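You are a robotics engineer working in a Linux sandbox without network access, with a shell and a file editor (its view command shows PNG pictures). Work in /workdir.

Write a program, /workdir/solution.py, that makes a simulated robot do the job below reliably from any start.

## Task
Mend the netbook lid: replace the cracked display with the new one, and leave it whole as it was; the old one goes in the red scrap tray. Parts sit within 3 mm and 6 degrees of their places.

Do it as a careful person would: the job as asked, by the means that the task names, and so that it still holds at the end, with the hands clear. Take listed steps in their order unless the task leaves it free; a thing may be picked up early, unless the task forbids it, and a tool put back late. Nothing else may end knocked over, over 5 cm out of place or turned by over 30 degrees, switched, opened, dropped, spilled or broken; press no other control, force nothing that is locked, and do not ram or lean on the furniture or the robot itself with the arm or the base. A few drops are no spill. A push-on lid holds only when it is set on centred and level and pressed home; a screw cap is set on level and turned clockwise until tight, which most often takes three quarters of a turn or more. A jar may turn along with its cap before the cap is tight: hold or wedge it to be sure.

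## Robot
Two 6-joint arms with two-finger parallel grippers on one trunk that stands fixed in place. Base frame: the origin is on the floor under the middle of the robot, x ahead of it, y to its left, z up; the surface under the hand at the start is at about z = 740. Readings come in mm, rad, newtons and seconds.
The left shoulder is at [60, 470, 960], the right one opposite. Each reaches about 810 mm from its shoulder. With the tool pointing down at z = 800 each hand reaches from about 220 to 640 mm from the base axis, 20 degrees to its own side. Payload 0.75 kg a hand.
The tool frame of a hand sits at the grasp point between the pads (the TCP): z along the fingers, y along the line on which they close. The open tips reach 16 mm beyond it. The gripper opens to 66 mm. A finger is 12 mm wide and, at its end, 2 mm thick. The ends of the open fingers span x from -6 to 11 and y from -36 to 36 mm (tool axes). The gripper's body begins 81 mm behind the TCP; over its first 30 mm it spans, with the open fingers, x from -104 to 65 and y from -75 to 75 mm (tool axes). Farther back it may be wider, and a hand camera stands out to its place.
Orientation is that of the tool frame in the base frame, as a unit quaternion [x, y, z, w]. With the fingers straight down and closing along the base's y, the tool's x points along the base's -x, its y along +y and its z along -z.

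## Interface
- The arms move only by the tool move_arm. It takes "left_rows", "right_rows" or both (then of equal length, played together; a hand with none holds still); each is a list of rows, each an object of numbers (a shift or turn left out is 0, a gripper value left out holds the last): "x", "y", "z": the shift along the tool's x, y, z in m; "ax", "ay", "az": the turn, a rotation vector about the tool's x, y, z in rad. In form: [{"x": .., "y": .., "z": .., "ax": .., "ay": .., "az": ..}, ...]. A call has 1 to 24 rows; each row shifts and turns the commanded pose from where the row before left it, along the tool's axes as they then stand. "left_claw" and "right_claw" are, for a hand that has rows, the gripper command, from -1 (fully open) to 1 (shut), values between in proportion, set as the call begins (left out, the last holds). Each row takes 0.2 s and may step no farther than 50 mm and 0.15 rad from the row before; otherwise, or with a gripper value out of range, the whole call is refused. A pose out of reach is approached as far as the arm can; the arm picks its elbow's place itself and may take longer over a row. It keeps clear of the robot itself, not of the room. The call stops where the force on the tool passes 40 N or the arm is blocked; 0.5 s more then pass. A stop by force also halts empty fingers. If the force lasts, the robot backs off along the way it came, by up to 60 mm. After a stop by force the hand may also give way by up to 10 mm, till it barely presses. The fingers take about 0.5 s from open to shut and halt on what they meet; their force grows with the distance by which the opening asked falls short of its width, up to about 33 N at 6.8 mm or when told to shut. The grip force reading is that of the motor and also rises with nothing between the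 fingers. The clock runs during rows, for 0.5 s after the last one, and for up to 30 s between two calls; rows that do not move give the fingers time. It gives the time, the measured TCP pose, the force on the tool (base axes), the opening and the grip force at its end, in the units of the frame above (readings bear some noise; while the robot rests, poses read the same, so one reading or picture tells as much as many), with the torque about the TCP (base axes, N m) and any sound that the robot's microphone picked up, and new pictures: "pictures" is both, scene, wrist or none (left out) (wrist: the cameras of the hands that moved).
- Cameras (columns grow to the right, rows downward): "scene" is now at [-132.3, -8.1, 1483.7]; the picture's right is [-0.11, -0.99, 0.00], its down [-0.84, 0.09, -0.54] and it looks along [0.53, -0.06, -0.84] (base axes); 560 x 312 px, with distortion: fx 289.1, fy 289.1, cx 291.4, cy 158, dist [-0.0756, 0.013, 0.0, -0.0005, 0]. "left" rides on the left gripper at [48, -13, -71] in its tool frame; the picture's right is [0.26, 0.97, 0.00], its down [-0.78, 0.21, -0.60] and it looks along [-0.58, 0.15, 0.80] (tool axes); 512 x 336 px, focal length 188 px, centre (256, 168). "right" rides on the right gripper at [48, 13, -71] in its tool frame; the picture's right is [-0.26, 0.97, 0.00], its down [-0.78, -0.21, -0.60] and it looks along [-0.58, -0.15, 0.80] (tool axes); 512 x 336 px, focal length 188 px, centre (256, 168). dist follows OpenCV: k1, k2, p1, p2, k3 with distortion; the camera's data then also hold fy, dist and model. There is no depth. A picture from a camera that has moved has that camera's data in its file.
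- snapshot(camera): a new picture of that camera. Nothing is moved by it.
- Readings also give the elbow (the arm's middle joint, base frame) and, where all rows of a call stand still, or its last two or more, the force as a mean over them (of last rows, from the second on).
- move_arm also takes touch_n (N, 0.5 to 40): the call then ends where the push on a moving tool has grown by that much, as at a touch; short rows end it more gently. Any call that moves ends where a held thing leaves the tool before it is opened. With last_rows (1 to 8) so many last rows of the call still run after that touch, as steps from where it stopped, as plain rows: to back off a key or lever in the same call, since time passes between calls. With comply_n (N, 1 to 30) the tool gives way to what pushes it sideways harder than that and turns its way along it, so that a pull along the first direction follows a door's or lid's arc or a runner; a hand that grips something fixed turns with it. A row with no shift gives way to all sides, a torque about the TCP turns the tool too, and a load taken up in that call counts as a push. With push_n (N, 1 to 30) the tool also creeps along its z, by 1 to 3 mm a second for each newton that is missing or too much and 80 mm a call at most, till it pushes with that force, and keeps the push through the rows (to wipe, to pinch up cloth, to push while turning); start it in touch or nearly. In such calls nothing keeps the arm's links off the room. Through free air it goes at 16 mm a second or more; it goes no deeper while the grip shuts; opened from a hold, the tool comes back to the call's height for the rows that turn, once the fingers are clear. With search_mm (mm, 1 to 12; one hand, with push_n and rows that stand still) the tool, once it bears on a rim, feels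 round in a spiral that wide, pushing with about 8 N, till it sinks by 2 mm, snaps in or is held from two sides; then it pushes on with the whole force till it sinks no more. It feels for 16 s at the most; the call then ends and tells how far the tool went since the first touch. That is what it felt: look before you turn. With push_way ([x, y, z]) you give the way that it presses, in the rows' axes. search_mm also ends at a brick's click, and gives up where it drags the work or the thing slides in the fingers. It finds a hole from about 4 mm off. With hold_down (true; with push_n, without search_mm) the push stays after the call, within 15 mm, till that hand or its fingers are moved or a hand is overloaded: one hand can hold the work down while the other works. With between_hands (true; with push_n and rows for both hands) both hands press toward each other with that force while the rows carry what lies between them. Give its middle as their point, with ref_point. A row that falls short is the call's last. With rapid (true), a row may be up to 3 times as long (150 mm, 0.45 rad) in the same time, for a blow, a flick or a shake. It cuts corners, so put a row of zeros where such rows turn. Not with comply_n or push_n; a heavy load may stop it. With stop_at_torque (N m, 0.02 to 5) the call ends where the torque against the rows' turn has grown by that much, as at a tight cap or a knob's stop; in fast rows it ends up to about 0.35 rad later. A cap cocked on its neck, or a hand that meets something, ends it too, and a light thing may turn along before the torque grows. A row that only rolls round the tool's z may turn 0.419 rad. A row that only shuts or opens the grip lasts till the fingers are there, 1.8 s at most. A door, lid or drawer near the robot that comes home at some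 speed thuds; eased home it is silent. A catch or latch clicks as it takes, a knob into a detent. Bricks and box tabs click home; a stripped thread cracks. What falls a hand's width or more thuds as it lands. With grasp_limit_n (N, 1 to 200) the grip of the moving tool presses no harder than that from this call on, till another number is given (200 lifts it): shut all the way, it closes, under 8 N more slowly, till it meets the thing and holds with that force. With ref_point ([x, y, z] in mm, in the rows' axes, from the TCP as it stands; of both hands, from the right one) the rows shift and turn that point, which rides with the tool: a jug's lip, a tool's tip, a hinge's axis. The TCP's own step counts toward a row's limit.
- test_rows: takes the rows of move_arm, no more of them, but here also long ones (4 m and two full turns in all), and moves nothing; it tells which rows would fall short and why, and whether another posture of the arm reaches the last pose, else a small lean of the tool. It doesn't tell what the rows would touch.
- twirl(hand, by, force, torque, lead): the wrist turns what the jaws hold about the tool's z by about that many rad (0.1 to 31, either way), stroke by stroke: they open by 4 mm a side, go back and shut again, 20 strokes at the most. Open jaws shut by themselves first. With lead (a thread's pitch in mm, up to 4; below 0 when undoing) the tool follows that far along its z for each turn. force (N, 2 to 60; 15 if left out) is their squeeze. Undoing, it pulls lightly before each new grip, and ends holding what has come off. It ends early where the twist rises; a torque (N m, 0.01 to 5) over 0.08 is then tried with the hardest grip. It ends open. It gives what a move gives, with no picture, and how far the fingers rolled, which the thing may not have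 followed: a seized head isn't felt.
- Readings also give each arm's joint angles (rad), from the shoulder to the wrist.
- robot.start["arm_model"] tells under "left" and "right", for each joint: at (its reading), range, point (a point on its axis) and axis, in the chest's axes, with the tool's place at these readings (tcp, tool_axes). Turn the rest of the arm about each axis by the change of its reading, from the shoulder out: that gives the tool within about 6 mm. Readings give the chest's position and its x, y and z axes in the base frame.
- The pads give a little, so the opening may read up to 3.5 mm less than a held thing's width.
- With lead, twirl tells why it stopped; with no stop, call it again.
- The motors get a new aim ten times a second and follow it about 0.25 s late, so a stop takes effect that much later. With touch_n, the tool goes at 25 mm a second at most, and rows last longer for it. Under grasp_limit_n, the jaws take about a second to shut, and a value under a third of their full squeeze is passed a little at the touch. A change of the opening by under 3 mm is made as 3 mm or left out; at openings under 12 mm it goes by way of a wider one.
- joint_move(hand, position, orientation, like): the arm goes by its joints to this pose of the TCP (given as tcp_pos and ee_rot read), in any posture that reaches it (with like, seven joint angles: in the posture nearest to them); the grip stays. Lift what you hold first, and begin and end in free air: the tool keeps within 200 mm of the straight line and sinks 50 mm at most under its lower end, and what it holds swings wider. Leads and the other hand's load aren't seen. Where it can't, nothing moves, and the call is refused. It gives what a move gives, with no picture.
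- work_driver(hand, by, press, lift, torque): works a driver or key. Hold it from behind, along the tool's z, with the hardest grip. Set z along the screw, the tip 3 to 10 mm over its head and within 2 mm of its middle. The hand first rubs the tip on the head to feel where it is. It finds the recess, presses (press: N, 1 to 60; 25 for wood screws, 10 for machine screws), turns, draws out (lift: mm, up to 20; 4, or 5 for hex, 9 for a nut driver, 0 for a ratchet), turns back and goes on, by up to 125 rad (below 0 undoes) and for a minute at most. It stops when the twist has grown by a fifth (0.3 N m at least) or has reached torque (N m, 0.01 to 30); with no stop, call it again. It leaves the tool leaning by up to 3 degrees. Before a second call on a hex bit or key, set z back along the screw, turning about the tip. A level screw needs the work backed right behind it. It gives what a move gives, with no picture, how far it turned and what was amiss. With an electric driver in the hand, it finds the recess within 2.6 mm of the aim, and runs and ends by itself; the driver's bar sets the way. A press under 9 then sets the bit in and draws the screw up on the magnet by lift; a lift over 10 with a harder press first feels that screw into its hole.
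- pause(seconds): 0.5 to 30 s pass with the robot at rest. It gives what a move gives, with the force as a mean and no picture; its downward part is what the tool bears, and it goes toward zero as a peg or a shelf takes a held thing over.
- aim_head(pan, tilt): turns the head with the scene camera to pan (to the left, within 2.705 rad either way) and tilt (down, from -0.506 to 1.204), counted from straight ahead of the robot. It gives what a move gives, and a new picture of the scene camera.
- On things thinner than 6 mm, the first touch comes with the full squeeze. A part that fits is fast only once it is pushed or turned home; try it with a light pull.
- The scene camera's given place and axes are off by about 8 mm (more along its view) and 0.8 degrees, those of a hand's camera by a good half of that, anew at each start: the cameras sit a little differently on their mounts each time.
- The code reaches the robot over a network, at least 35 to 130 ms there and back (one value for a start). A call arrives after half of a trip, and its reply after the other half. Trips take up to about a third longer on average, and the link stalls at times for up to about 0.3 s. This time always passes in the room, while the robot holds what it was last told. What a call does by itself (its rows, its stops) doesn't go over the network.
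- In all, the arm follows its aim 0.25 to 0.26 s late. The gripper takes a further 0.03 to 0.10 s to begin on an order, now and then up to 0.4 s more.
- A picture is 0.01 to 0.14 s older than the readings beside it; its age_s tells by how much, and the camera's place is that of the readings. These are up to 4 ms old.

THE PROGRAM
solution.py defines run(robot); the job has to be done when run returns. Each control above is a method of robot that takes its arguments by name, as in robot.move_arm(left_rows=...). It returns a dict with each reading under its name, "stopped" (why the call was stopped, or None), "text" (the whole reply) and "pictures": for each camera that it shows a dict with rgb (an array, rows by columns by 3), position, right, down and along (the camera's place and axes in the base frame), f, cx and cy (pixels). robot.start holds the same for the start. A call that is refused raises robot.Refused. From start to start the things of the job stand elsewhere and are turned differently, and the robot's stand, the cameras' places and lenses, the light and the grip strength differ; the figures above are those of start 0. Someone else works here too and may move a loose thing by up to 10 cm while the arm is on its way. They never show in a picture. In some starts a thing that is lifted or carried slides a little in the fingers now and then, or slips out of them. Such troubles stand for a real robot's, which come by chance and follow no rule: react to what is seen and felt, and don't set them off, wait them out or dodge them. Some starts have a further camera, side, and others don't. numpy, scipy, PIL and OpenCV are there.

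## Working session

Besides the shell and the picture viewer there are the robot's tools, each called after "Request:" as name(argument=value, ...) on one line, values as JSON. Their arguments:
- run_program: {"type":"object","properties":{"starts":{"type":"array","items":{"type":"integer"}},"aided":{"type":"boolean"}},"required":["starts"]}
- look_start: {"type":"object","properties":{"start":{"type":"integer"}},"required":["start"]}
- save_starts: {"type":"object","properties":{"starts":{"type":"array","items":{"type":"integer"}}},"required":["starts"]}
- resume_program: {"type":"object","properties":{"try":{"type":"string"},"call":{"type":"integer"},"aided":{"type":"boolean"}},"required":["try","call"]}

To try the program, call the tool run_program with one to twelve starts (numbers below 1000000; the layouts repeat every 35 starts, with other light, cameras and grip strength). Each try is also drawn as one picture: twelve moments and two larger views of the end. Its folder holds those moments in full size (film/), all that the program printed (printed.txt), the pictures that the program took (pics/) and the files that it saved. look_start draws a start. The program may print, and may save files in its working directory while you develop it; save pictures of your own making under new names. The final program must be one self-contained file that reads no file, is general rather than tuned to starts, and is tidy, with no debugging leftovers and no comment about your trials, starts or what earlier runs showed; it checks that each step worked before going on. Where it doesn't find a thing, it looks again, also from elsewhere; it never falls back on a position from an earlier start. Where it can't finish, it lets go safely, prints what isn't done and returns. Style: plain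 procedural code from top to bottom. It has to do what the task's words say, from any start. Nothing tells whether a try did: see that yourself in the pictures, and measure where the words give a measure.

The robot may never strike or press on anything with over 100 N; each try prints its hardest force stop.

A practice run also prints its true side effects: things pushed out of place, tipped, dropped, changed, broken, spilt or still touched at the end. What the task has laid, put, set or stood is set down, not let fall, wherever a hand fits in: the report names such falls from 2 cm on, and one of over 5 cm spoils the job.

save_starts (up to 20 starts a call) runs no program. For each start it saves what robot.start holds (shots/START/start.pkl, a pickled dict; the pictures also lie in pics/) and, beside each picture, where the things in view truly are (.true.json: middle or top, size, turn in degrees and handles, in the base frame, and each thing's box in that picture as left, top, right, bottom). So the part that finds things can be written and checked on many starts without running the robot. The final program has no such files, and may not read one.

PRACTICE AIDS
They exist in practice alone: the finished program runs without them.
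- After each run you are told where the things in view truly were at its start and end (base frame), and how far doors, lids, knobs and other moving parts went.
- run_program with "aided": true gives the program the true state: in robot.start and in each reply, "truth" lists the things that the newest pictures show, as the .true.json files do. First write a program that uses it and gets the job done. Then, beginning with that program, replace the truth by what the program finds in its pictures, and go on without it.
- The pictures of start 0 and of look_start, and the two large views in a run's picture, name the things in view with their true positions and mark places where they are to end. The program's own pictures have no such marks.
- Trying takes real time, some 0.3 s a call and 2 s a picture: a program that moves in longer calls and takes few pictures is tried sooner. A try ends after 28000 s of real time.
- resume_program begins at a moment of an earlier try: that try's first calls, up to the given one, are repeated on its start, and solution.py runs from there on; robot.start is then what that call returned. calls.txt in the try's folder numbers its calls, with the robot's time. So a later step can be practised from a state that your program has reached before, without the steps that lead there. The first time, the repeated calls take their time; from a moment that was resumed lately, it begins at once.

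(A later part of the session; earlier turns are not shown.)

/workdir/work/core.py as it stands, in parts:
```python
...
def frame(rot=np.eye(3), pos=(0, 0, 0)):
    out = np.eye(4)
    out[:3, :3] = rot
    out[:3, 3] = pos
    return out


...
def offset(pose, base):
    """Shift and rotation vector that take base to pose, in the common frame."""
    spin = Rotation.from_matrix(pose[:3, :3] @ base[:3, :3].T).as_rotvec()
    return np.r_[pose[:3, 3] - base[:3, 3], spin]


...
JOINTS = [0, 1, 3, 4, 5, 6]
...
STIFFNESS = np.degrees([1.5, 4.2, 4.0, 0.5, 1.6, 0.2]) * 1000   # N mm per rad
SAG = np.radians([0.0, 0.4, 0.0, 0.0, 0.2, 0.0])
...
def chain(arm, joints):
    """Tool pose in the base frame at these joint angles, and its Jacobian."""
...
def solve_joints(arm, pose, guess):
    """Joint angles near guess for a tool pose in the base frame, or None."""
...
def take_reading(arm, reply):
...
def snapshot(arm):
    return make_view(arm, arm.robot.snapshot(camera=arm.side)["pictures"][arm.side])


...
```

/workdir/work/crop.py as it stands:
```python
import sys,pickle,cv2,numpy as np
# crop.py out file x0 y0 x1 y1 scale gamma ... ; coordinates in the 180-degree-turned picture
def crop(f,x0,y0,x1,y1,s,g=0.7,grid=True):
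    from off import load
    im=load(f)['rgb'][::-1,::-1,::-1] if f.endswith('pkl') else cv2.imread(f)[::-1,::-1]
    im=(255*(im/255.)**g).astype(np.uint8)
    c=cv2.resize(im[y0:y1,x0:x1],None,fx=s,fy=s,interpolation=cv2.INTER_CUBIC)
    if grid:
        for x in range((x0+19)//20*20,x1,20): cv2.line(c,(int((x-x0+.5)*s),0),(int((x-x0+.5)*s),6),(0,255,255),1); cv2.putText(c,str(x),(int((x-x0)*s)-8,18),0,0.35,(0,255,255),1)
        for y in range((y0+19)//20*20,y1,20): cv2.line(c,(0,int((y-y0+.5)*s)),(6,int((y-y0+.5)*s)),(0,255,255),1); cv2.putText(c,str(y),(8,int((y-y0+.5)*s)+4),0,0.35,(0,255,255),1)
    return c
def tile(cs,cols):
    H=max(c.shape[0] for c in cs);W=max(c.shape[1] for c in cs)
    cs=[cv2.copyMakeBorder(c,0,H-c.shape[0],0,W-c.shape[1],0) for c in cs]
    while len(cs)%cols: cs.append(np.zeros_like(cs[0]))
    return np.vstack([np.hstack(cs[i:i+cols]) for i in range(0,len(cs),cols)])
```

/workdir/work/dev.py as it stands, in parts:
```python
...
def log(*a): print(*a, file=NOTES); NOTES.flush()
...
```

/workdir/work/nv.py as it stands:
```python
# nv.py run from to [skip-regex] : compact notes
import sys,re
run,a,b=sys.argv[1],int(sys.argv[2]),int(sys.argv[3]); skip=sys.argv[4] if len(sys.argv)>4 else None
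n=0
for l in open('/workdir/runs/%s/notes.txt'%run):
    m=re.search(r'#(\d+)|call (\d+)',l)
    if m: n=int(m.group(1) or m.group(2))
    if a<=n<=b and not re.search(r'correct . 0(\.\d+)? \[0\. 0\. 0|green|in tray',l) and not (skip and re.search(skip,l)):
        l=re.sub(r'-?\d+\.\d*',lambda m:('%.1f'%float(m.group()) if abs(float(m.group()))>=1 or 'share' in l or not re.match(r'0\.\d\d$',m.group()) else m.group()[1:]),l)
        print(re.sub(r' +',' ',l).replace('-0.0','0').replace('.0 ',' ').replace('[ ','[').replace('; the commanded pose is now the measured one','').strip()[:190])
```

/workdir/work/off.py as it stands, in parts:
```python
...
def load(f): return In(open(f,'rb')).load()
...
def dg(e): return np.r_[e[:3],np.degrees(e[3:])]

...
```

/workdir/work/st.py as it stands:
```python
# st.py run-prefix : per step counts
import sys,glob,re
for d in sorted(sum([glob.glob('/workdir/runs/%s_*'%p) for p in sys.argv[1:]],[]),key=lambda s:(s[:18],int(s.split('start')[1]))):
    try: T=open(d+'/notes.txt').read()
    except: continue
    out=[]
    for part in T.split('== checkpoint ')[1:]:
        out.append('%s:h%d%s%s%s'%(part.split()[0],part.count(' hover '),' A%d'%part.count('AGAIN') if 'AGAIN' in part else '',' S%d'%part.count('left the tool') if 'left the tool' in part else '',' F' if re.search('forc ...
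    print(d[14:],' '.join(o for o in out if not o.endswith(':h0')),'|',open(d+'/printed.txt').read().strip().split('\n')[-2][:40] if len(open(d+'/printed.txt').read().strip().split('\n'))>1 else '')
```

```bash
cd /workdir/work; python3 st.py 035; python3 nv.py 035_start100 185 330 'held|search|rest|found' | head -70; head -c 1500 ../runs/034_start100/printed.txt | head -30; ls ../runs/034_start100 ../runs/034_start100/pics | head; ls ../runs/034_start100/pics/*.png | wc -l
```

```text
035_start100 5:h5 A1 6:h1 7:h1 8:h1 9:h1 | Trying again: the new display does not g
035_start103  | Stopped: the lid was not found
#189 down [-0.5 .01 -1.5 .11 .22 -0.5] [-3.4 0.9 11.9]
== checkpoint 5 call 193 t 290.4
#201 plan new display right [7 -120.7 16.1] [.31 0 -0.9] spin 83
#213 at grip [-1.4 -1.1 -1.7 -0.1 0 .05]
#216 wide .70 steady .66
#219 wide .72 steady .68
#226 wide .74 steady .77
#233 wide .79 steady .78
#235 hover [-0.4 .12 8.3 .01 .14 .07]
#236 lowered [1.8 1 4.2 .28 -0.3 -0.2] [-4.2 -5.8 7.6] False
#238 wide .86 steady .78
#238 misfit 1.8 6.8
#242 wide .76 steady .76
#247 hover [-0.6 -0.2 8.5 -0.1 .14 .01]
#248 lowered [1.6 .39 3.9 .22 -0.3 -0.1] [-5.5 -4.5 7 ] False
#250 misfit 1.8 6.7
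#258 wide .77 steady .77
#259 hover [-0.1 -0.7 8.2 -0.2 .15 .07]
#260 lowered [1.5 .34 3.4 0 -0.4 .12] [-0.4 -1.8 10 ] False
#262 misfit 2 4.0
#270 hover [.32 .12 8 .18 -0.1 -0.1 ]
#271 lowered [.56 .23 3.8 .28 -0.2 -0.1] [-2.2 -3.4 4.6] False
#273 misfit 0.7 7.0
#274 lowered [.19 1.1 3.6 .17 -0.4 .37] [-1.3 -2.8 5.8] False
#276 misfit 1.4 5.0
#277 AGAIN the new display does not go into its guides
#294 lid .97 .44 .97 .46
#294 lid moved [.04 0 0 0 0 0]
#296 plan new display left [7 120.7 14.6] [0 0 -1.0] spin -1
#303 at grip [1.1 0.3 .16 -0.1 -0.1 .15]
#306 wide .90 steady .80
#320 hover [.25 .67 8.7 -0.1 0 -0.1]
#321 lowered [-0.4 .32 -0.2 -0.1 -0.2 -0.1] [-1 1.1 4.3] False
#323 misfit 0.4 1.4
#328 final new display .91 [-0.2 .22 0 -0.5 -0.1 0] False T(3 0 15 yaw 0 tilt 0)
#328 misfit 0.4 1.1
== checkpoint 6 call 328 t 493.0
Trying again: the new display does not go into its guides
Trying again: the bezel slipped from the fingers
Trying again: the bezel is not where it was
Trying again: the bezel slipped from the fingers
Trying again: the bezel slipped from the fingers
Trying again: the right cover does not go on
Trying again: the right cover does not go on
Trying again: the right cover is not where it was
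Trying again: the right cover does not go on
Trying again: the right cover is not where it was
Trying again: the right cover does not go on
Trying again: the right cover does not go on
Trying again: the right cover does not go on
Stopped: too many tries went wrong
Not done: put in the right cover
../runs/034_start100:
calls.txt
film
film.png
pics
printed.txt
solution.py

../runs/034_start100/pics:
000_left.json
219
```

View /workdir/runs/034_start100/film.png

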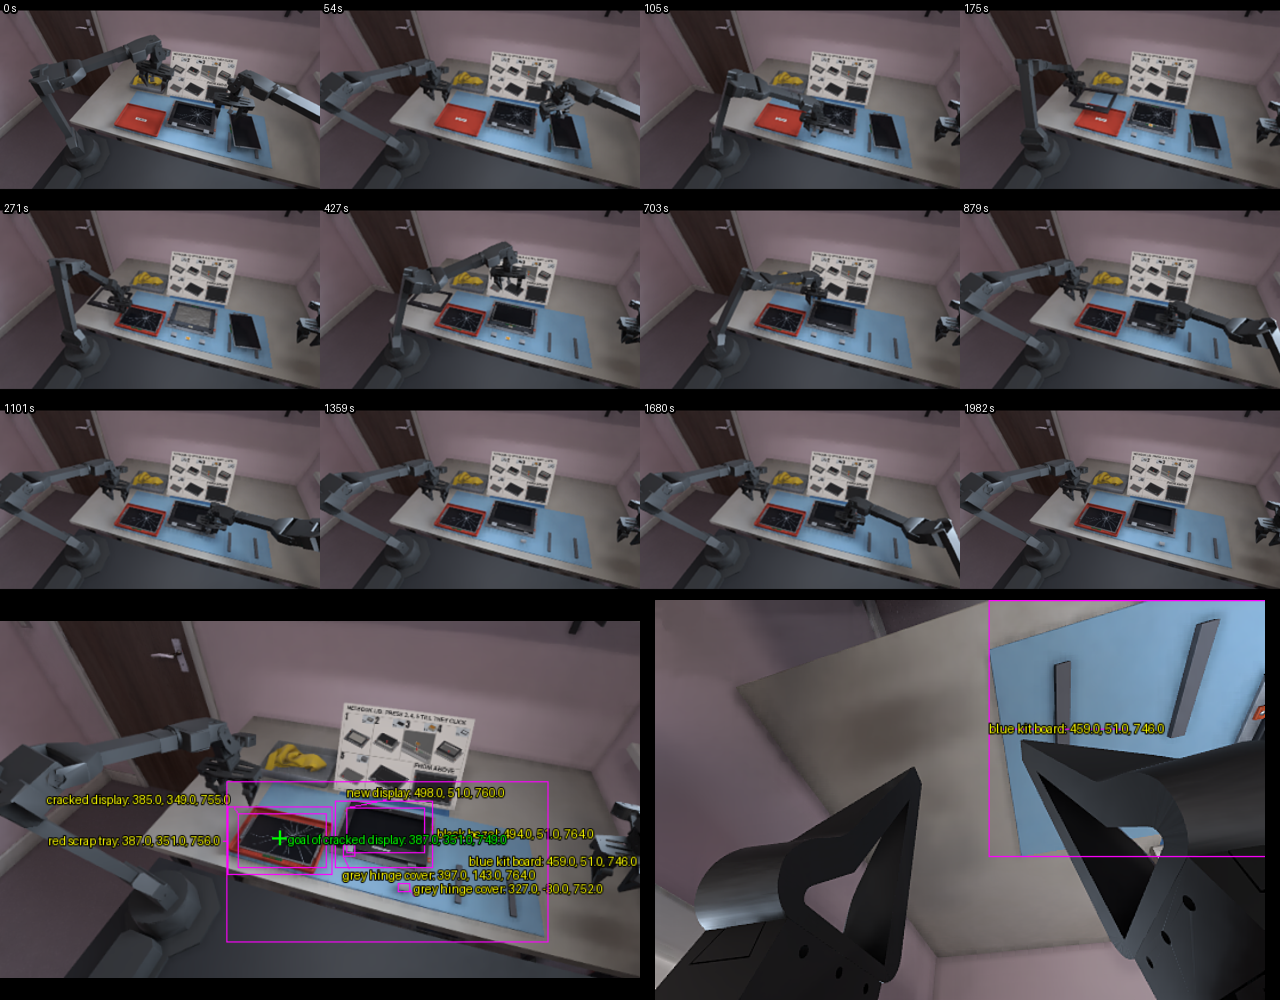

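```bash
cd /workdir/work; cat > pt.py <<'EOF'
# pt.py run from to : list pictures with camera position
import glob,json,sys,re,numpy as np
fs=sorted(glob.glob('../runs/%s/pics/*.json'%sys.argv[1]),key=lambda f:int(re.search(r'/(\d+)_',f.split('pics')[1]).group(1)))
o=[]
for f in fs:
    n=f.split('/')[-1][:-5]; k=int(n.split('_')[0])
    if int(sys.argv[2])<=k<=int(sys.argv[3]):
        d=json.load(open(f)); o.append('%s%s(%d %d %d)'%(k,n.split('_')[1][0],*d['position']))
print(' '.join(o))
EOF
python3 pt.py 034_start100 50 130; python3 pt.py 034_start100 540 900
```

```text
51r(422 -64 888) 55l(348 129 906) 59l(351 129 870) 65l(351 129 874) 67l(290 116 873) 80l(294 114 875) 85r(345 -24 890) 88r(348 -25 857) 96r(347 -27 861) 99r(283 -15 861) 109r(290 -14 861) 114l(449 157 903) 116l(452 161 870) 124l(451 161 880) 128l(451 262 877) 130l(452 360 876)
546l(282 113 929) 550l(292 114 898) 552l(292 114 859) 557l(294 114 875) 559l(352 129 874) 561l(350 128 871) 569l(351 128 883) 573r(272 -13 911) 576r(286 -14 887) 579r(287 -16 850) 588r(286 -16 862) 590r(353 -28 862) 593r(351 -27 860) 607r(348 -25 858) 620r(349 -27 859) 640l(372 83 1103) 643r(289 -6 912) 645r(307 -69 977) 648r(313 -8 886) 651r(313 -8 848) 659r(312 -9 860) 661r(317 -3 862) 663r(355 -24 864) 665r(358 -25 865) 680r(350 -26 861) 692r(348 -27 861) 717l(372 82 1103) 720r(282 -22 909) 722r(298 -85 977) 726l(249 19 963) 730r(338 -24 892) 735l(371 82 1103) 738r(322 -20 911) 740r(340 -86 977) 743r(302 -27 884) 747r(294 -24 847) 755r(294 -24 862) 757r(333 -26 853) 759r(348 -25 862) 767r(348 -25 861) 781r(347 -25 862) 812l(375 83 1103) 815r(278 -22 909) 817r(296 -84 977) 820l(245 20 963) 824r(339 -25 894) 829l(373 83 1106) 832r(326 -24 908) 835r(339 -84 976) 838r(293 -25 887) 840r(292 -24 849) 845r(290 -24 860) 847r(341 -27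 856) 850r(340 -26 858) 862r(339 -25 852) 872r(340 -24 858)
```

```bash
cd /workdir/work; cat > mp.py <<'EOF'
# mp.py run x0 x1 y0 y1 scale cols names... : crops (rotated picture coordinates)
import sys,cv2,numpy as np
from crop import tile
run=sys.argv[1]; x0,x1,y0,y1=map(int,sys.argv[2:6]); sc=float(sys.argv[6]); ims=[]
for n in sys.argv[8:]:
    im=cv2.imread('../runs/%s/pics/%03d_%s.png'%(run,int(n[:-1]),{'l':'left','r':'right'}[n[-1]]))[::-1,::-1][y0:y1,x0:x1]
    im=cv2.resize((255*(im/255.)**.7).astype(np.uint8),None,fx=sc,fy=sc,interpolation=cv2.INTER_CUBIC); cv2.putText(im,n,(4,16),0,0.6,(0,255,255),1); ims.append(im)
cv2.imwrite('a.png',tile(ims,int(sys.argv[7])))
EOF
python3 mp.py 034_start100 156 376 120 300 1.6 4 85r 88r 96r 109r 576r 579r 588r 590r 593r 607r 620r 643r 651r 659r 665r 680r
```

```text
(no output)
```

View /workdir/work/a.png

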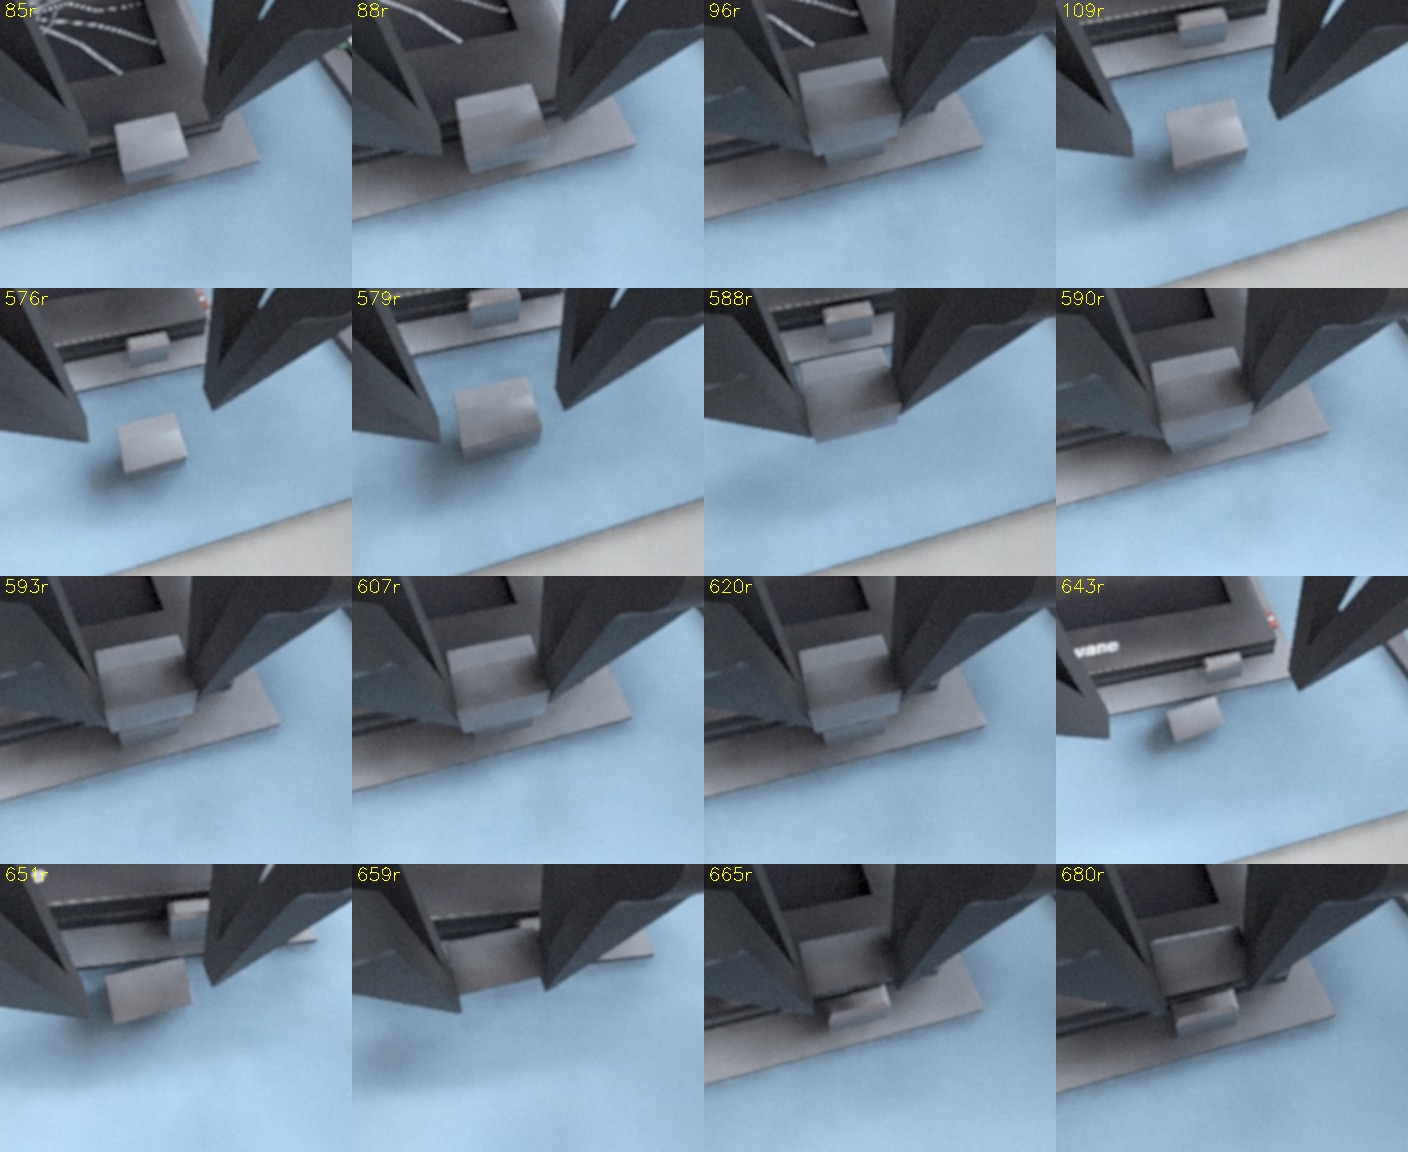

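```bash
cd /workdir/work; cat > cm.py <<'EOF'
# cm.py run from to : calls with picture numbers
import glob,re,sys
pics=sorted([f.split('/')[-1][:-4] for f in glob.glob('../runs/%s/pics/*.png'%sys.argv[1]) if '/000_' not in f],key=lambda n:int(n.split('_')[0]))
k=0;o=[];t0=0
for l in open('../runs/%s/calls.txt'%sys.argv[1]):
    w=l.split(); n=int(w[0]); tag=''
    if w[3]=='snapshot': tag=pics[k]; k+=1
    if int(sys.argv[2])<=n<=int(sys.argv[3]): o.append('%d:%s'%(n,tag or '%.1f'%(float(w[1])-t0))+' '.join(w[4:]))
    t0=float(w[1])
print(' '.join(o))
EOF
python3 cm.py 034_start100 500 640; cat ../runs/034_start100/pics/593_right.json
```

```text
500:2.0 501:552_left 502:1.4 503:1.6 504:1.6 505:2.6 506:557_left 507:2.3 508:559_left 509:1.4 510:561_left 511:1.5 512:3.0 513:2.4 514:2.2 515:1.0 516:1.7 517:2.0 518:569_left 519:1.7 520:3.5 521:3.8 522:573_right 523:1.4 524:1.2 525:576_right 526:1.9 527:579_right 528:1.3 529:1.3 530:1.6 531:1.2 532:1.2 533:1.2 534:1.6 535:2.6 536:588_right 537:2.4 538:590_right 539:1.4 540:1.3 541:593_right 542:1.3 543:1.2 544:1.2 545:3.0 546:1.1 547:7.8 548:2.4 549:1.0 550:17.5 551:2.0 552:1.2 553:1.2 554:607_right 555:1.3 556:1.3 557:1.2 558:1.2 559:1.2 560:1.2 561:3.0 562:1.0 563:17.2 564:1.4 565:1.3 566:1.2 567:620_right 568:1.5 569:1.2 570:1.2 571:3.0 572:1.1 573:17.4 574:1.4 575:3.9 576:1.4 577:1.4 578:1.7 579:1.0 580:1.6 581:2.0 582:1.1 583:1.2 584:4.0 585:3.4 586:640_left 587:4.7 588:4.0 589:643_right 590:7.7 591:645_right 592:6.4 593:1.2 594:648_right 595:2.1 596:651_right 597:1.4 598:1.7 599:1.2 600:1.2 601:1.2 602:1.6 603:2.6 604:659_right 605:1.7 606:661_right 607:1.9 608:663_right 609:1.7 610:665_right 611:2.0 612:1.1 613:1.3 614:1.2 615:3.0 616:1.0 617:17.7 618:1.6 619:1.4 620:1.4 621:1.2 622:1.2 623:1.2 624:680_right 625:1.4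 626:1.2 627:1.2 628:1.2 629:1.2 630:2.9 631:1.0 632:17.6 633:1.6 634:1.2 635:1.4 636:692_right 637:2.0 638:2.9 639:1.1 640:17.6
{"position": [351.4, -27.4, 860.7], "right": [0.3041, 0.9511, -0.0539], "down": [0.7651, -0.2102, 0.6087], "along": [0.5676, -0.2264, -0.7916], "f": 188.2, "cx": 256.0, "cy": 168.0, "age_s": 0.032}
```

```bash
cd /workdir/work; cat > ../solution.py <<'EOF'
import numpy as np
def run(robot):
    s=robot.start
    print({k:v for k,v in s.items() if k.startswith('right') or k in('stopped','heard','t')})
    r=robot.snapshot(camera='right')
    for t in r.get('truth',[]):
        if 'cover' in t['name'] or 'bezel' in t['name'] or 'netbook' in t['name']: print({k:t[k] for k in t if k in('name','centre','yaw','tilt')})
    r=robot.move_arm(right_rows=[{'x':0.0}]*2); print(r['right_tcp_pos'],r['right_contact_force'],r['right_ft_torque'])
    r=robot.move_arm(right_rows=[{'x':0.0}]*2,push_n=5,search_mm=4,push_way=[0,0,1]); print(r['text'])
    r=robot.snapshot(camera='right')
    for t in r.get('truth',[]):
        if 'cover' in t['name']: print({k:t[k] for k in t if k in('name','centre','yaw','tilt')})
    for i in range(3):
        r=robot.move_arm(right_rows=[{'z':-0.002}]*3); print(r['right_tcp_pos'],r['right_contact_force'],r['right_ft_torque'])
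EOF
```

```text
(no output)
```

Request:
resume_program(try="034_start100", call=562, aided=true)

```text
start 100: the program ran to its end; ended at 918 s after 7 calls; force stops 0; side effects: lid hinge r is still touched; picture: runs/036_start100/film.png
truly, at the start (base frame, mm): new display middle [477.0, -250.0, 758.0], turned -173.0 degrees; black bezel middle [493.0, 50.0, 764.0], turned -90.0 degrees; grey hinge cover middle [396.0, 142.0, 764.0], turned -90.0 degrees; grey hinge cover middle [396.0, -42.0, 764.0], turned -90.0 degrees; cracked display middle [497.0, 50.0, 760.0], turned -90.0 degrees; lid scrap top [386.0, 350.0, 749.0], turned -90.0 degrees; blue kit board middle [458.0, 50.0, 746.0], turned -90.0 degrees; netbook lid middle [493.0, 50.0, 757.0], turned -90.0 degrees; red scrap tray middle [386.0, 350.0, 756.0], turned -90.0 degrees
truly, at the end (base frame, mm): new display middle [497.0, 50.0, 760.0], turned -90.0 degrees; black bezel middle [493.0, 50.0, 764.0], turned -90.0 degrees; grey hinge cover middle [396.0, 142.0, 764.0], turned -90.0 degrees; grey hinge cover middle [384.0, -38.0, 779.0], turned -90.0 degrees; cracked display middle [384.0, 348.0, 755.0], turned -90.0 degrees; lid scrap top [386.0, 350.0, 749.0], turned -90.0 degrees; blue kit board middle [458.0, 50.0, 746.0], turned -90.0 degrees; netbook lid middle [493.0, 50.0, 757.0], turned -90.0 degrees; red scrap tray middle [386.0, 350.0, 756.0], turned -90.0 degrees; lid leaflet middle [750.0, 58.0, 873.0], turned -88.0 degrees
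{'stopped': None, 't': 895.3, 'right_tcp_pos': [399.1, -44.7, 788.0], 'right_ee_rot': [0.02, 0.999, -0.025, 0.013], 'right_contact_force': [2.0, 3.2, 5.1], 'right_ft_torque': [-0.16, 0.0, -0.12], 'right_finger_gap': 29.4, 'right_gripper_force': 33.0, 'right_joint angles': [0.916, 0.895, 0.0, 1.065, -0.052, 1.208, 0.974], 'right_elbow': [224.8, -255.0, 1101.0], "right joints allow a turn about the tool's z of": [2.094, -4.014]}
{'name': 'black bezel', 'centre': [493.0, 50.0, 764.0], 'yaw': -90.0, 'tilt': 0}
{'name': 'grey hinge cover', 'centre': [396.0, 142.0, 764.0], 'yaw': -90.0, 'tilt': 0}
{'name': 'grey hinge cover', 'centre': [398.0, -40.0, 778.0], 'yaw': -90.0, 'tilt': 1}
{'name': 'netbook lid', 'centre': [493.0, 50.0, 757.0], 'yaw': -90.0, 'tilt': 0}
[399.1, -44.6, 788.1] [2.0, 2.8, 4.7] [-0.16, 0.04, -0.06]
t: 913.9
left_tcp_pos: [328.3, 410.8, 964.5]
left_ee_rot: [-0.068, 0.996, -0.052, -0.007]
left_contact_force: [-0.7, -0.4, -0.5]
left_mean force: [0.25, -0.06, -0.01]
left_ft_torque: [-0.04, 0.03, 0.04]
left_finger_gap: 50.4
left_gripper_force: 0.0
left_joint angles: [0.141, -0.227, 0.0, 2.147, 0.112, 1.216, 0.239]
left_elbow: [51.0, 471.0, 1266.0]
right_tcp_pos: [399.0, -43.6, 787.9]
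right_ee_rot: [0.03, 0.999, -0.02, 0.02]
right_contact_force: [5.3, 3.0, 5.9]
right_mean force: [0.16, 0.1, 6.8]
right_ft_torque: [-0.05, -0.08, -0.07]
right_finger_gap: 29.4
right_gripper_force: 33.4
right_joint angles: [0.92, 0.885, 0.0, 1.084, -0.061, 1.182, 1.002]
right_elbow: [224.2, -255.0, 1104.1]
right joints allow a turn about the tool's z of: [1.92, -4.014]
the right tool went since the first touch: [-0.2, 1.0, 0.0]
chest position: [-0.1, -0.0, 960.0]
chest axes: [[1.0, 0.0, 0.0001], [0.0, 1.0, 0.0], [-0.0001, 0.0, 1.0]]
head pan, tilt: [0.29, 0.794]
{'name': 'grey hinge cover', 'centre': [396.0, 142.0, 764.0], 'yaw': -90.0, 'tilt': 0}
{'name': 'grey hinge cover', 'centre': [399.0, -39.0, 778.0], 'yaw': -91.0, 'tilt': 2}
[388.4, -38.8, 787.2] [3.6, 3.6, 1.4] [-0.02, -0.05, 0.03]
[386.3, -40.9, 787.1] [2.8, 2.3, -1.5] [0.04, -0.06, 0.04]
[384.7, -42.7, 788.1] [4.5, 4.9, -1.6] [0.02, -0.05, 0.01]
```

```bash
cd /workdir/work; cat lagan.py | head -50; cat > fr.py <<'EOF'
from off import *
from scipy.spatial.transform import Rotation as Ro
def data(run,side):
    d=load(sorted(glob.glob('../runs/%s/v0004l.pkl'%run))[0]) if side=='left' else load(sorted(glob.glob('../runs/%s/v002*r.pkl'%run))[0])
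    arm=d['arm']; L=pickle.load(open('../runs/%s/log.pkl'%run,'rb'))
    cmd=None; out=[]; q0=None
    for n,name,kw,o in L:
        if side+'_rows' not in kw: continue
        if cmd is None:
            cmd=chain(arm,arm.zero-SAG)[0]; q0=arm.zero; qc=q0
        for r in kw[side+'_rows']:
            cmd=cmd@frame(Ro.from_rotvec([r.get(k,0) for k in('ax','ay','az')]).as_matrix(),[1000*r.get(k,0) for k in 'xyz'])
        q=np.array(o[side+'_joint angles'])[JOINTS]
        if o['stopped'] or 'push_n' in kw: break
        qc=solve_joints(arm,cmd,q)
        if qc is None: break
        out.append(np.r_[n,np.degrees(q-q0),np.degrees(qc-q),np.linalg.norm(o[side+'_contact_force']),o[side+'_finger_gap'],np.degrees(q)]); q0=q
    return np.array(out)
if __name__=='__main__':
  for run in sys.argv[1:]:
    for side in('left','right'):
        D=data(run,side); f=[];c=[];s=[]
        for j in range(6):
            up=D[D[:,1+j]>0.6,7+j]; dn=D[D[:,1+j]<-0.6,7+j]
            f.append((np.median(up)-np.median(dn))/2); s.append(np.std(np.r_[up-np.median(up),dn-np.median(dn)]))
        print(run[4:],side[0],len(D),np.array(f),np.array(s))
EOF
python3 fr.py 035_start100 028_start51 028_start52 028_start55 028_start56 028_start57 028_start58 028_start59 028_start60 028_start61 028_start62 028_start63 028_start64 033_start82 033_start84
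```

```text
from off import *
import sys
R=sys.argv[1]; side=sys.argv[2]; lo,hi=int(sys.argv[3]),int(sys.argv[4])
lg=load(R+'/log.pkl'); arm=load(sorted(glob.glob(R+'/v*%s.pkl'%side[0]))[0])['arm']
st=load('../shots/%s/start.pkl'%R.split('start')[-1].strip('/'))
cmd=frame(Rotation.from_quat(st[side+'_ee_rot']).as_matrix(),st[side+'_tcp_pos']); 
prevq=None;prevc=None
for n,name,kw,out in lg:
    for r in kw.get(side+'_rows',[]):
        g=lambda k:r.get(k,0); cmd=cmd@frame(Rotation.from_rotvec([g('ax'),g('ay'),g('az')]).as_matrix(),np.array([g('x'),g('y'),g('z')])*1000)
    take_reading(arm,out); q=arm.joints.copy(); c=solve_joints(arm,cmd,q)
    if lo<=n<=hi and prevq is not None and c is not None: print(n,'dcmd',np.degrees(c-prevc),'dq',np.degrees(q-prevq),'lag',np.degrees(c-q+SAG))
    prevq,prevc=q,c
start100 l 151 [0.21 0.69 0.33 0.07 0.05 0.34] [0.16 0.48 0.45 0.32 0.29 0.29]
start100 r 140 [ 0.14  0.64  0.44  0.03 -0.02  0.1 ] [0.21 0.42 0.37 0.39 0.28 0.35]
start51 l 177 [ 0.13  0.76  0.37 -0.03  0.08  0.25] [0.15 0.43 0.42 0.31 0.29 0.27]
start51 r 99 [ 0.16  0.78  0.39 -0.19 -0.04  0.23] [0.17 0.41 0.38 0.31 0.32 0.26]
start52 l 157 [ 0.23  0.78  0.52 -0.06  0.08  0.28] [0.12 0.43 0.44 0.35 0.31 0.24]
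start52 r 136 [ 0.16  0.74  0.39 -0.03  0.11  0.25] [0.11 0.41 0.35 0.27 0.25 0.28]
start55 l 149 [ 0.23  0.71  0.42 -0.02  0.14  0.32] [0.17 0.48 0.68 0.34 0.4  0.27]
start55 r 133 [ 0.17  0.72  0.32 -0.15  0.05  0.2 ] [0.13 0.47 0.34 0.26 0.27 0.26]
start56 l 276 [0.21 0.83 0.33 0.08 0.05 0.21] [0.19 0.58 0.66 0.28 0.41 0.3 ]
start56 r 41 [ 0.23  0.65  0.41 -0.33  0.13  0.23] [0.39 0.4  0.34 0.24 0.27 0.39]
start57 l 165 [ 0.25  0.73  0.27 -0.16  0.04  0.3 ] [0.18 0.5  0.53 0.42 0.33 0.33]
start57 r 129 [ 0.34  0.69  0.39 -0.08  0.08  0.35] [0.18 0.47 0.41 0.34 0.3  0.38]
start58 l 192 [ 0.21  0.81  0.34 -0.09  0.12  0.2 ] [0.22 0.51 0.43 0.34 0.33 0.37]
start58 r 99 [ 0.31  0.74  0.4  -0.13  0.04  0.39] [0.2  0.42 0.46 0.24 0.33 0.29]
start59 l 171 [0.33 0.73 0.31 0.15 0.05 0.28] [0.28 0.48 0.5  0.41 0.38 0.39]
start59 r 128 [0.28 0.7  0.26 0.01 0.1  0.27] [0.23 0.48 0.58 0.35 0.38 0.35]
start60 l 47 [ 0.22  0.69  0.31 -0.14  0.14  0.21] [0.14 0.36 0.33 0.44 0.23 0.33]
start60 r 64 [ 0.25  0.68  0.4  -0.02  0.04  0.4 ] [0.16 0.5  0.59 0.22 0.37 0.21]
start61 l 158 [0.25 0.84 0.44 0.01 0.07 0.18] [0.15 0.42 0.49 0.33 0.33 0.29]
start61 r 122 [ 0.18  0.7   0.36 -0.2   0.09  0.28] [0.2  0.47 0.45 0.21 0.3  0.29]
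start62 l 94 [ 0.27  0.78  0.43 -0.19  0.03  0.25] [0.21 0.35 0.6  0.21 0.35 0.33]
start62 r 190 [ 0.18  0.58  0.28 -0.01  0.08  0.31] [1.12 0.5  0.78 0.7  0.46 0.37]
start63 l 171 [0.25 0.77 0.38 0.05 0.03 0.23] [0.58 0.48 0.4  0.5  0.32 0.33]
start63 r 141 [ 0.28  0.76  0.34 -0.19  0.07  0.38] [0.17 0.44 0.36 0.22 0.33 0.27]
start64 l 145 [0.25 0.77 0.43 0.07 0.14 0.32] [0.15 0.46 0.41 0.37 0.32 0.32]
start64 r 136 [ 0.22  0.73  0.39 -0.04  0.13  0.33] [0.15 0.4  0.36 0.26 0.28 0.26]
start82 l 124 [0.28 0.7  0.43 0.18 0.1  0.31] [0.17 0.47 0.54 0.32 0.35 0.27]
start82 r 100 [ 0.24  0.72  0.35 -0.02  0.05  0.32] [0.16 0.42 0.44 0.24 0.31 0.21]
start84 l 212 [ 0.31  0.74  0.27 -0.15  0.05  0.3 ] [0.19 0.43 0.37 0.45 0.33 0.32]
start84 r 100 [ 0.32  0.67  0.41 -0.05  0.08  0.32] [0.15 0.43 0.45 0.3  0.32 0.26]
```

```bash
cd /workdir/work; cat > sp.py <<'EOF'
import sys,glob,re,numpy as np
np.set_printoptions(suppress=True,linewidth=170,precision=1)
def vec(l): return np.array(re.search(r'\[([^\]]*)\]',l).group(1).split(),float)
rows=[]
for d in sorted(sum([glob.glob('/workdir/runs/%s_*'%p) for p in sys.argv[1:]],[])):
    try: T=open(d+'/notes.txt').read()
    except: continue
    for part in T.split('== checkpoint ')[1:]:
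        k=part.split()[0]
        if k not in '689': continue
        for h in part.split(' hover ')[1:]:
            L=h.split('\n'); hv=vec(L[0]); ev=[(re.search('lowered|felt|pressed',l).group(),vec(l)) for l in L[1:] if re.search('lowered|felt|pressed',l)]
            if not ev: continue
            rows.append((k,hv,ev[0][1],any(e[0]=='felt' for e in ev)))
            if rows[-1][3] or ev[-1][1][2]>3: print(d[14:],k,'hover',hv[[0,1,2,4,5]],' '.join('%s%s'%(e[0][0],e[1][:3]) for e in ev))
for ks in ('6','89'):
    R=[r for r in rows if r[0] in ks]; D=np.array([r[2]-r[1] for r in R]); H=np.array([r[1] for r in R])
    print(ks,len(R),'felt',sum(r[3] for r in R),'hover',H.mean(0),H.std(0),'drift',D.mean(0),D.std(0))
EOF
python3 sp.py 025 026 027 028 029 03
```

```text
027_start31 9 hover [ 0.6 -0.1 17.  -0.1 -0. ] l[ 0.9 -0.4  9.2] f[ 0.8 -0.5 -0.5] p[ 0.8 -0.6 -0.9] p[ 0.6 -0.9 -1.8]
027_start34 8 hover [ 0.2  0.4 15.7 -0.1 -0. ] l[ 0.8  0.1 14.3] f[-0.6  0.8  4.2] l[-0.4  0.1  3. ] f[-0.   0.1  1.6] p[0.3 0.4 1.4] p[0.4 0.6 0.5]
027_start37 8 hover [ 0.   0.6 15.4  0.   0.1] l[-0.8 -0.1 10.8] f[-0.5  0.1  1.6] l[-0.3  0.1  1.2] p[-0.2  0.3  0.1]
027_start37 9 hover [-0.1  0.1 16.   0.  -0. ] l[ 0.7 -0.3  9.6] f[ 1.4 -0.3 -0.4] p[ 0.9  0.1 -1.5]
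027_start45 8 hover [ 0.3 -0.6 16.8 -0.2  0.1] l[-0.1 -0.4 10.1] f[ 0.8 -0.1  0.3] l[ 0.6 -0.2  0.2] p[ 0.2 -0.  -1.1]
028_start51 8 hover [ 0.1 -0.2 16.6 -0.  -0. ] l[ 0.1 -0.3 10.1] f[0.3 0.2 0.1] l[ 0.4  0.1 -0. ] p[ 0.4  0.5 -1.3]
028_start51 9 hover [-0.3 -0.1 16.4  0.1  0.1] l[ 0.2  0.1 10.3] f[0.4 0.3 0.5] l[0.8 0.1 0.3] p[ 0.9 -0.5 -0.2]
028_start52 8 hover [ 0.1 -0.  16.4 -0.1  0.2] l[ 0.9 -0.2 10.1] f[-0.1  0.3  0.7] l[ 0.4 -0.3  0.1] p[ 0.4 -0.  -0.8]
028_start56 8 hover [-0.5  0.1 15.6  0.1 -0.1] l[0.6 0.2 8.9] f[ 0.8  0.8 -0.9] p[ 1.   0.7 -2.4]
028_start56 8 hover [ 1.2 -1.4 18.4 -0.2 -0. ] l[ 2.7 -2.1 17.6] f[ 4.8 -1.  18.6]
028_start56 8 hover [-2.9 -0.9 16.2  0.2 -0.2] l[-2.7 -1.2 15.7] f[-4.2 -0.1  8.8] l[-3.3 -0.2  6.7] f[-4.4  0.5  4.8]
028_start56 8 hover [-3.3  1.1 15.6  0.6 -0. ] l[-4.   0.4  5.4] l[-3.8  0.4  3.6]
028_start60 8 hover [ 0.2  0.5 15.6 -0.  -0. ] l[-0.1  0.1 10. ] f[0.7 0.1 0.2] l[ 0.8 -0.   0.3] p[ 0.4  0.5 -0.8]
028_start61 8 hover [-0.3 -0.1 17.2  0.1  0.1] l[ 0.2 -1.2 11.1] f[0.5 0.2 0.7] l[ 0.7 -0.1  0.5] p[ 0.6  0.1 -0.7]
028_start64 8 hover [-0.6  0.4 17.1  0.1  0.1] l[ 0.2 -0.5 12.1] f[-0.2 -0.   1.9] l[ 0.2 -0.3  2. ] p[-0.   0.   0.9]
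029_start70 6 hover [ 0.7 -0.3  7.9 -0.1  0.1] l[ 2.1 -0.   4.1] f[ 3.8 -0.8  3.4]
029_start70 6 hover [-3.2 -1.2  7.3  0.4 -0.1] l[-2.  -2.1  5.4] f[-3.3 -1.   2.7] p[-3.3 -0.9  1.7] p[-3.4 -1.   1.6] p[-3.3 -1.1  1.4] p[-3.5 -1.1  1.4]
029_start70 8 hover [-0.5 -0.3 16.8 -0.  -0.1] l[-0.1 -0.6 12.8] f[-18.3  -1.5   9.1] l[-13.4  -0.8  -2.4] p[-14.6   1.8  -5.2] p[-15.    3.4  -5.1] p[-15.3   4.2  -5. ] p[-15.6   5.2  -5.2]
029_start70 8 hover [ 0.5  0.3 15.9  0.4 -0. ] l[ 0.3 -0.4 15.5] f[-14.4  10.7  -3.2] p[-14.8  10.7  -3.6] p[-14.9  11.   -4.3] p[-15.3  11.1  -4.8] p[-16.   11.3  -5.8]
029_start70 8 hover [-0.  -0.5 16.9  0.1  0.1] l[-0.2 -0.3  9.3] f[-3.   2.2  8.7] l[ 7.2 -6.7 10.6] f[11.9 -5.2 10.5]
029_start70 8 hover [-0.3  0.1 16.5  0.2 -0. ] l[-0.4 -0.2  9.6] f[-4.4  3.1  8.8] l[-1.9  0.3  9. ] f[-9.2  5.1  8.3]
029_start70 8 hover [-0.4  0.5 15.6  0.3  0. ] l[-0.1 -0.   9.2] f[-7.7  5.2  8.4] l[-6.5  4.2  7.9] f[-9.7  7.3  8.2]
029_start70 8 hover [-0.1 -0.1 16.4 -0.1  0.2] l[ 0.2 -1.4 14.5] f[-6.8 -0.6 14.2]
029_start70 8 hover [ 0.1  0.5 17.2  0.3  0.1] l[-0.7  0.8 14.6] f[-8.9  0.7 13.7]
029_start70 8 hover [ 0.5 -0.5 16.8 -0.1  0.1] l[ 0.2 -0.6 14.4] f[-7.   2.7 14. ]
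029_start70 8 hover [-0.2 -0.3 15.6  0.1  0. ] l[ 0.2  1.  13. ] f[-5.2  5.5 12.5]
029_start70 8 hover [-0.2  0.1 16.2 -0.  -0.1] l[-0.5  1.1 12.6] f[-9.6  3.8 12. ]
029_start70 8 hover [ 0.1  0.7 16.2 -0.   0.1] l[-0.1  0.6 12.9] f[-7.3  2.  12.2]
029_start71 6 hover [ 0.5 -0.5  7.3 -0.  -0.1] l[-0.1  0.8  2.7] f[ 0.4 -0.6  0.7] p[ 0.5 -0.5 -0.3]
6 29 felt 3 hover [-0.  -0.1  7.   0.  -0.   0. ] [0.7 0.4 0.6 0.1 0.2 0.1] drift [ 0.5 -0.  -6.   0.  -0.1 -0. ] [0.6 0.6 1.4 0.3 0.2 0.2]
89 62 felt 25 hover [-0.1 -0.  16.4 -0.   0.   0. ] [0.7 0.4 0.6 0.1 0.1 0.1] drift [ 0.2 -0.1 -8.5 -0.  -0.1 -0. ] [0.6 0.6 3.7 0.2 0.2 0.2]
```

```bash
cd /workdir/work; cat > /tmp/p.py <<'EOF'
import sys; sys.path.insert(0,'/workdir/work')
from off import *
arm=load('../runs/035_start100/v0024r.pkl')['arm']
q=np.array([0.92,0.885,1.084,-0.061,1.182,1.002]); P,J=chain(arm,q)
def disp(F,T): return J@(-J.T@np.r_[F,np.array(T)*1000]/STIFFNESS)
for p,F,T in (([399.1,-44.6,788.1],[2.0,2.8,4.7],[-.16,.04,-.06]),([399.0,-43.6,787.9],[5.3,3,5.9],[-.05,-.08,-.07]),([388.4,-38.8,787.2],[3.6,3.6,1.4],[-.02,-.05,.03]),([386.3,-40.9,787.1],[2.8,2.3,-1.5],[.04,-.06,.04]),([384.7,-42.7,788.1],[4.5,4.9,-1.6],[.02,-.05,.01])):
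    print(np.array(p)+disp(F,T)[:3],np.degrees(disp(F,T)[3:]))
# consistency of the wrench with the tracked command in ordinary calls
from fr import *
L=pickle.load(open('../runs/035_start100/log.pkl','rb')); cmd=chain(arm,arm.zero-SAG)[0]; E=[]
for n,name,kw,o in L:
    if 'right_rows' not in kw: continue
    for r in kw['right_rows']: cmd=cmd@frame(Ro.from_rotvec([r.get(k,0) for k in('ax','ay','az')]).as_matrix(),[1000*r.get(k,0) for k in 'xyz'])
    if o['stopped'] or 'push_n' in kw: break
    take_reading(arm,o); est=chain(arm,arm.joints+arm.strain)[0]; E.append(np.r_[n,dg(offset(est,cmd)),o['right_contact_force'],dg(offset(chain(arm,arm.joints)[0],cmd))[:3]])
E=np.array(E); print(E[-22:].round(1))
EOF
python3 /tmp/p.py
```

```text
[395.03 -49.5  778.62] [-1.19  1.09  0.15]
[383.37 -44.23 774.17] [-1.38  2.4   0.74]
[382.15 -41.74 781.03] [-0.97  1.23 -0.16]
[381.88 -40.83 786.45] [-0.3   0.65 -0.11]
[379.36 -45.59 785.33] [-0.91  1.03 -0.04]
[[459.   -6.5   1.9   0.2   0.1   0.2   1.   -0.1  -0.5   0.9  -5.9   1.4   0.9]
 [460.   -0.1  -0.2   0.3   0.5  -0.2   0.3  -3.4  -5.2   1.3  -3.3  -4.7  -2.5]
 [462.   -3.9  -1.8  -2.6  -0.4   0.3   0.3   0.3   1.7   1.9  -4.4   1.9   0.9]
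 [463.   -5.4  -2.1  -3.4  -0.5   0.4   1.    0.3   1.6   2.4  -5.5   2.2   1. ]
 [464.   -5.    0.7  -0.5  -0.1   0.1   0.8  -0.6  -0.6   0.7  -5.8   0.6  -0.4]
 [465.   -9.1  -6.7 -14.1  -1.8   1.7   0.4   3.3   3.8  -2.7  -4.7  -6.2 -14.5]
 [467.   -3.1   6.    1.6   0.7  -0.7   1.1  -5.3  -6.9   0.4  -7.3  -0.9  -4. ]
 [469.   -6.7 -10.6 -17.   -2.5   2.2   0.3   5.2   7.6  -2.7  -4.9  -3.  -14.5]
 [470.  -11.6  -5.8 -16.   -2.4   2.    1.1   4.9   6.7  -1.8  -9.    0.4 -13. ]
 [472.   -5.4   1.9  -0.7   0.    0.1   0.8  -0.6  -0.5   1.   -6.1   2.1   0. ]
 [473.    0.9   0.2   1.3   0.3  -0.5   0.7  -3.9  -3.1   1.1  -5.2   0.2  -0.6]
 [474.   -7.3  -2.8  -8.3  -1.1   1.1   0.4   0.9   0.7  -0.3  -5.9  -3.   -8.1]
 [475.   -4.6   4.   -0.2   0.4  -0.    0.6  -1.2  -2.9   2.8  -1.9   1.7   2.4]
 [476.   -7.8  -3.7  -9.   -1.1   1.1   0.8   1.2   0.9   9.5  -0.8   1.8   6.1]
 [477.   -6.4  -3.5  -6.8  -0.9   1.    0.5   0.7   0.8  18.3   4.2   8.3  21.1]
 [478.   -9.2  -3.2  -7.8  -0.9   1.3   0.5   2.4   2.2  22.7   6.8  11.6  27.7]
 [479.   -9.   -7.4 -12.5  -1.6   1.7   0.1   3.6   5.2   3.7  -4.7  -0.1  -3. ]
 [480.   -8.7  -4.2  -7.5  -1.2   1.    0.9   2.8   3.2   0.2  -5.3  -1.1  -3.9]
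 [481.   -8.8  -5.4 -15.2  -2.    1.5   0.9   1.8   2.5  -1.9  -8.3  -4.  -16.1]
 [483.   -7.2  -6.9 -12.5  -1.9   1.4   0.6   3.1   4.9  -1.8  -6.8  -2.1 -11.4]
 [484.   -6.9  -2.5 -13.7  -1.5   1.1   1.   -0.4  -0.6  -2.9  -8.3  -4.3 -18.6]
 [486.   -1.6   0.7  -3.7   0.2   1.2   0.5   3.    1.4   0.7   1.1   2.7  -2.1]]
```

```bash
cd /workdir/work; cat > ../solution.py <<'EOF'
import numpy as np
def run(robot):
    def p(r): print(r['t'],r['right_tcp_pos'],r['right_contact_force'],r['right_ft_torque'],r['stopped'])
    p(robot.move_arm(right_rows=[{'x':0.0}]*2,push_n=5,search_mm=4,push_way=[0,0,1]))
    p(robot.move_arm(right_rows=[{'z':0.002}]*6,touch_n=1))
    p(robot.move_arm(right_rows=[{'x':0.0}]*2))
    for i in range(5):
        p(robot.move_arm(right_rows=[{'z':-0.002}]*3))
EOF
```

```text
(no output)
```

Request:
resume_program(try="034_start100", call=562, aided=true)

```text
start 100: the program ran to its end; ended at 921 s after 8 calls; force stops 0; side effects: lid hinge r is still touched; picture: runs/037_start100/film.png
truly, at the start (base frame, mm): new display middle [477.0, -250.0, 758.0], turned -173.0 degrees; black bezel middle [493.0, 50.0, 764.0], turned -90.0 degrees; grey hinge cover middle [396.0, 142.0, 764.0], turned -90.0 degrees; grey hinge cover middle [396.0, -42.0, 764.0], turned -90.0 degrees; cracked display middle [497.0, 50.0, 760.0], turned -90.0 degrees; lid scrap top [386.0, 350.0, 749.0], turned -90.0 degrees; blue kit board middle [458.0, 50.0, 746.0], turned -90.0 degrees; netbook lid middle [493.0, 50.0, 757.0], turned -90.0 degrees; red scrap tray middle [386.0, 350.0, 756.0], turned -90.0 degrees
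truly, at the end (base frame, mm): new display middle [497.0, 50.0, 760.0], turned -90.0 degrees; black bezel middle [493.0, 50.0, 764.0], turned -90.0 degrees; grey hinge cover middle [396.0, 142.0, 764.0], turned -90.0 degrees; grey hinge cover middle [391.0, -41.0, 795.0], turned -91.0 degrees; cracked display middle [384.0, 348.0, 755.0], turned -90.0 degrees; lid scrap top [386.0, 350.0, 749.0], turned -90.0 degrees; blue kit board middle [458.0, 50.0, 746.0], turned -90.0 degrees; netbook lid middle [493.0, 50.0, 757.0], turned -90.0 degrees; red scrap tray middle [386.0, 350.0, 756.0], turned -90.0 degrees; lid leaflet middle [750.0, 58.0, 873.0], turned -88.0 degrees
912.5 [395.3, -41.5, 787.4] [5.1, 2.4, 8.5] [-0.22, 0.08, 0.06] None
913.6 [395.0, -41.1, 787.5] [0.8, 2.3, 1.9] [-0.12, 0.09, -0.02] stopped in row 2 (right hand): the force on the tool changed by as much as was asked; the commanded pose now lies on the row's line, as far along as the tool got
914.6 [395.0, -41.0, 787.6] [2.4, 1.8, 1.2] [-0.08, 0.12, 0.01] None
915.9 [394.5, -41.8, 787.5] [2.7, 2.9, -0.8] [0.05, 0.01, 0.0] None
917.0 [392.9, -44.1, 788.4] [1.7, 2.6, -3.1] [0.06, 0.01, -0.05] None
918.3 [392.4, -44.3, 794.0] [2.7, 2.3, -2.3] [0.01, 0.0, -0.01] None
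919.5 [391.6, -45.3, 797.9] [-0.1, -0.2, -3.0] [0.05, -0.01, 0.0] None
920.7 [391.8, -45.1, 804.6] [-0.7, -0.1, -2.5] [0.06, -0.03, 0.0] None
```

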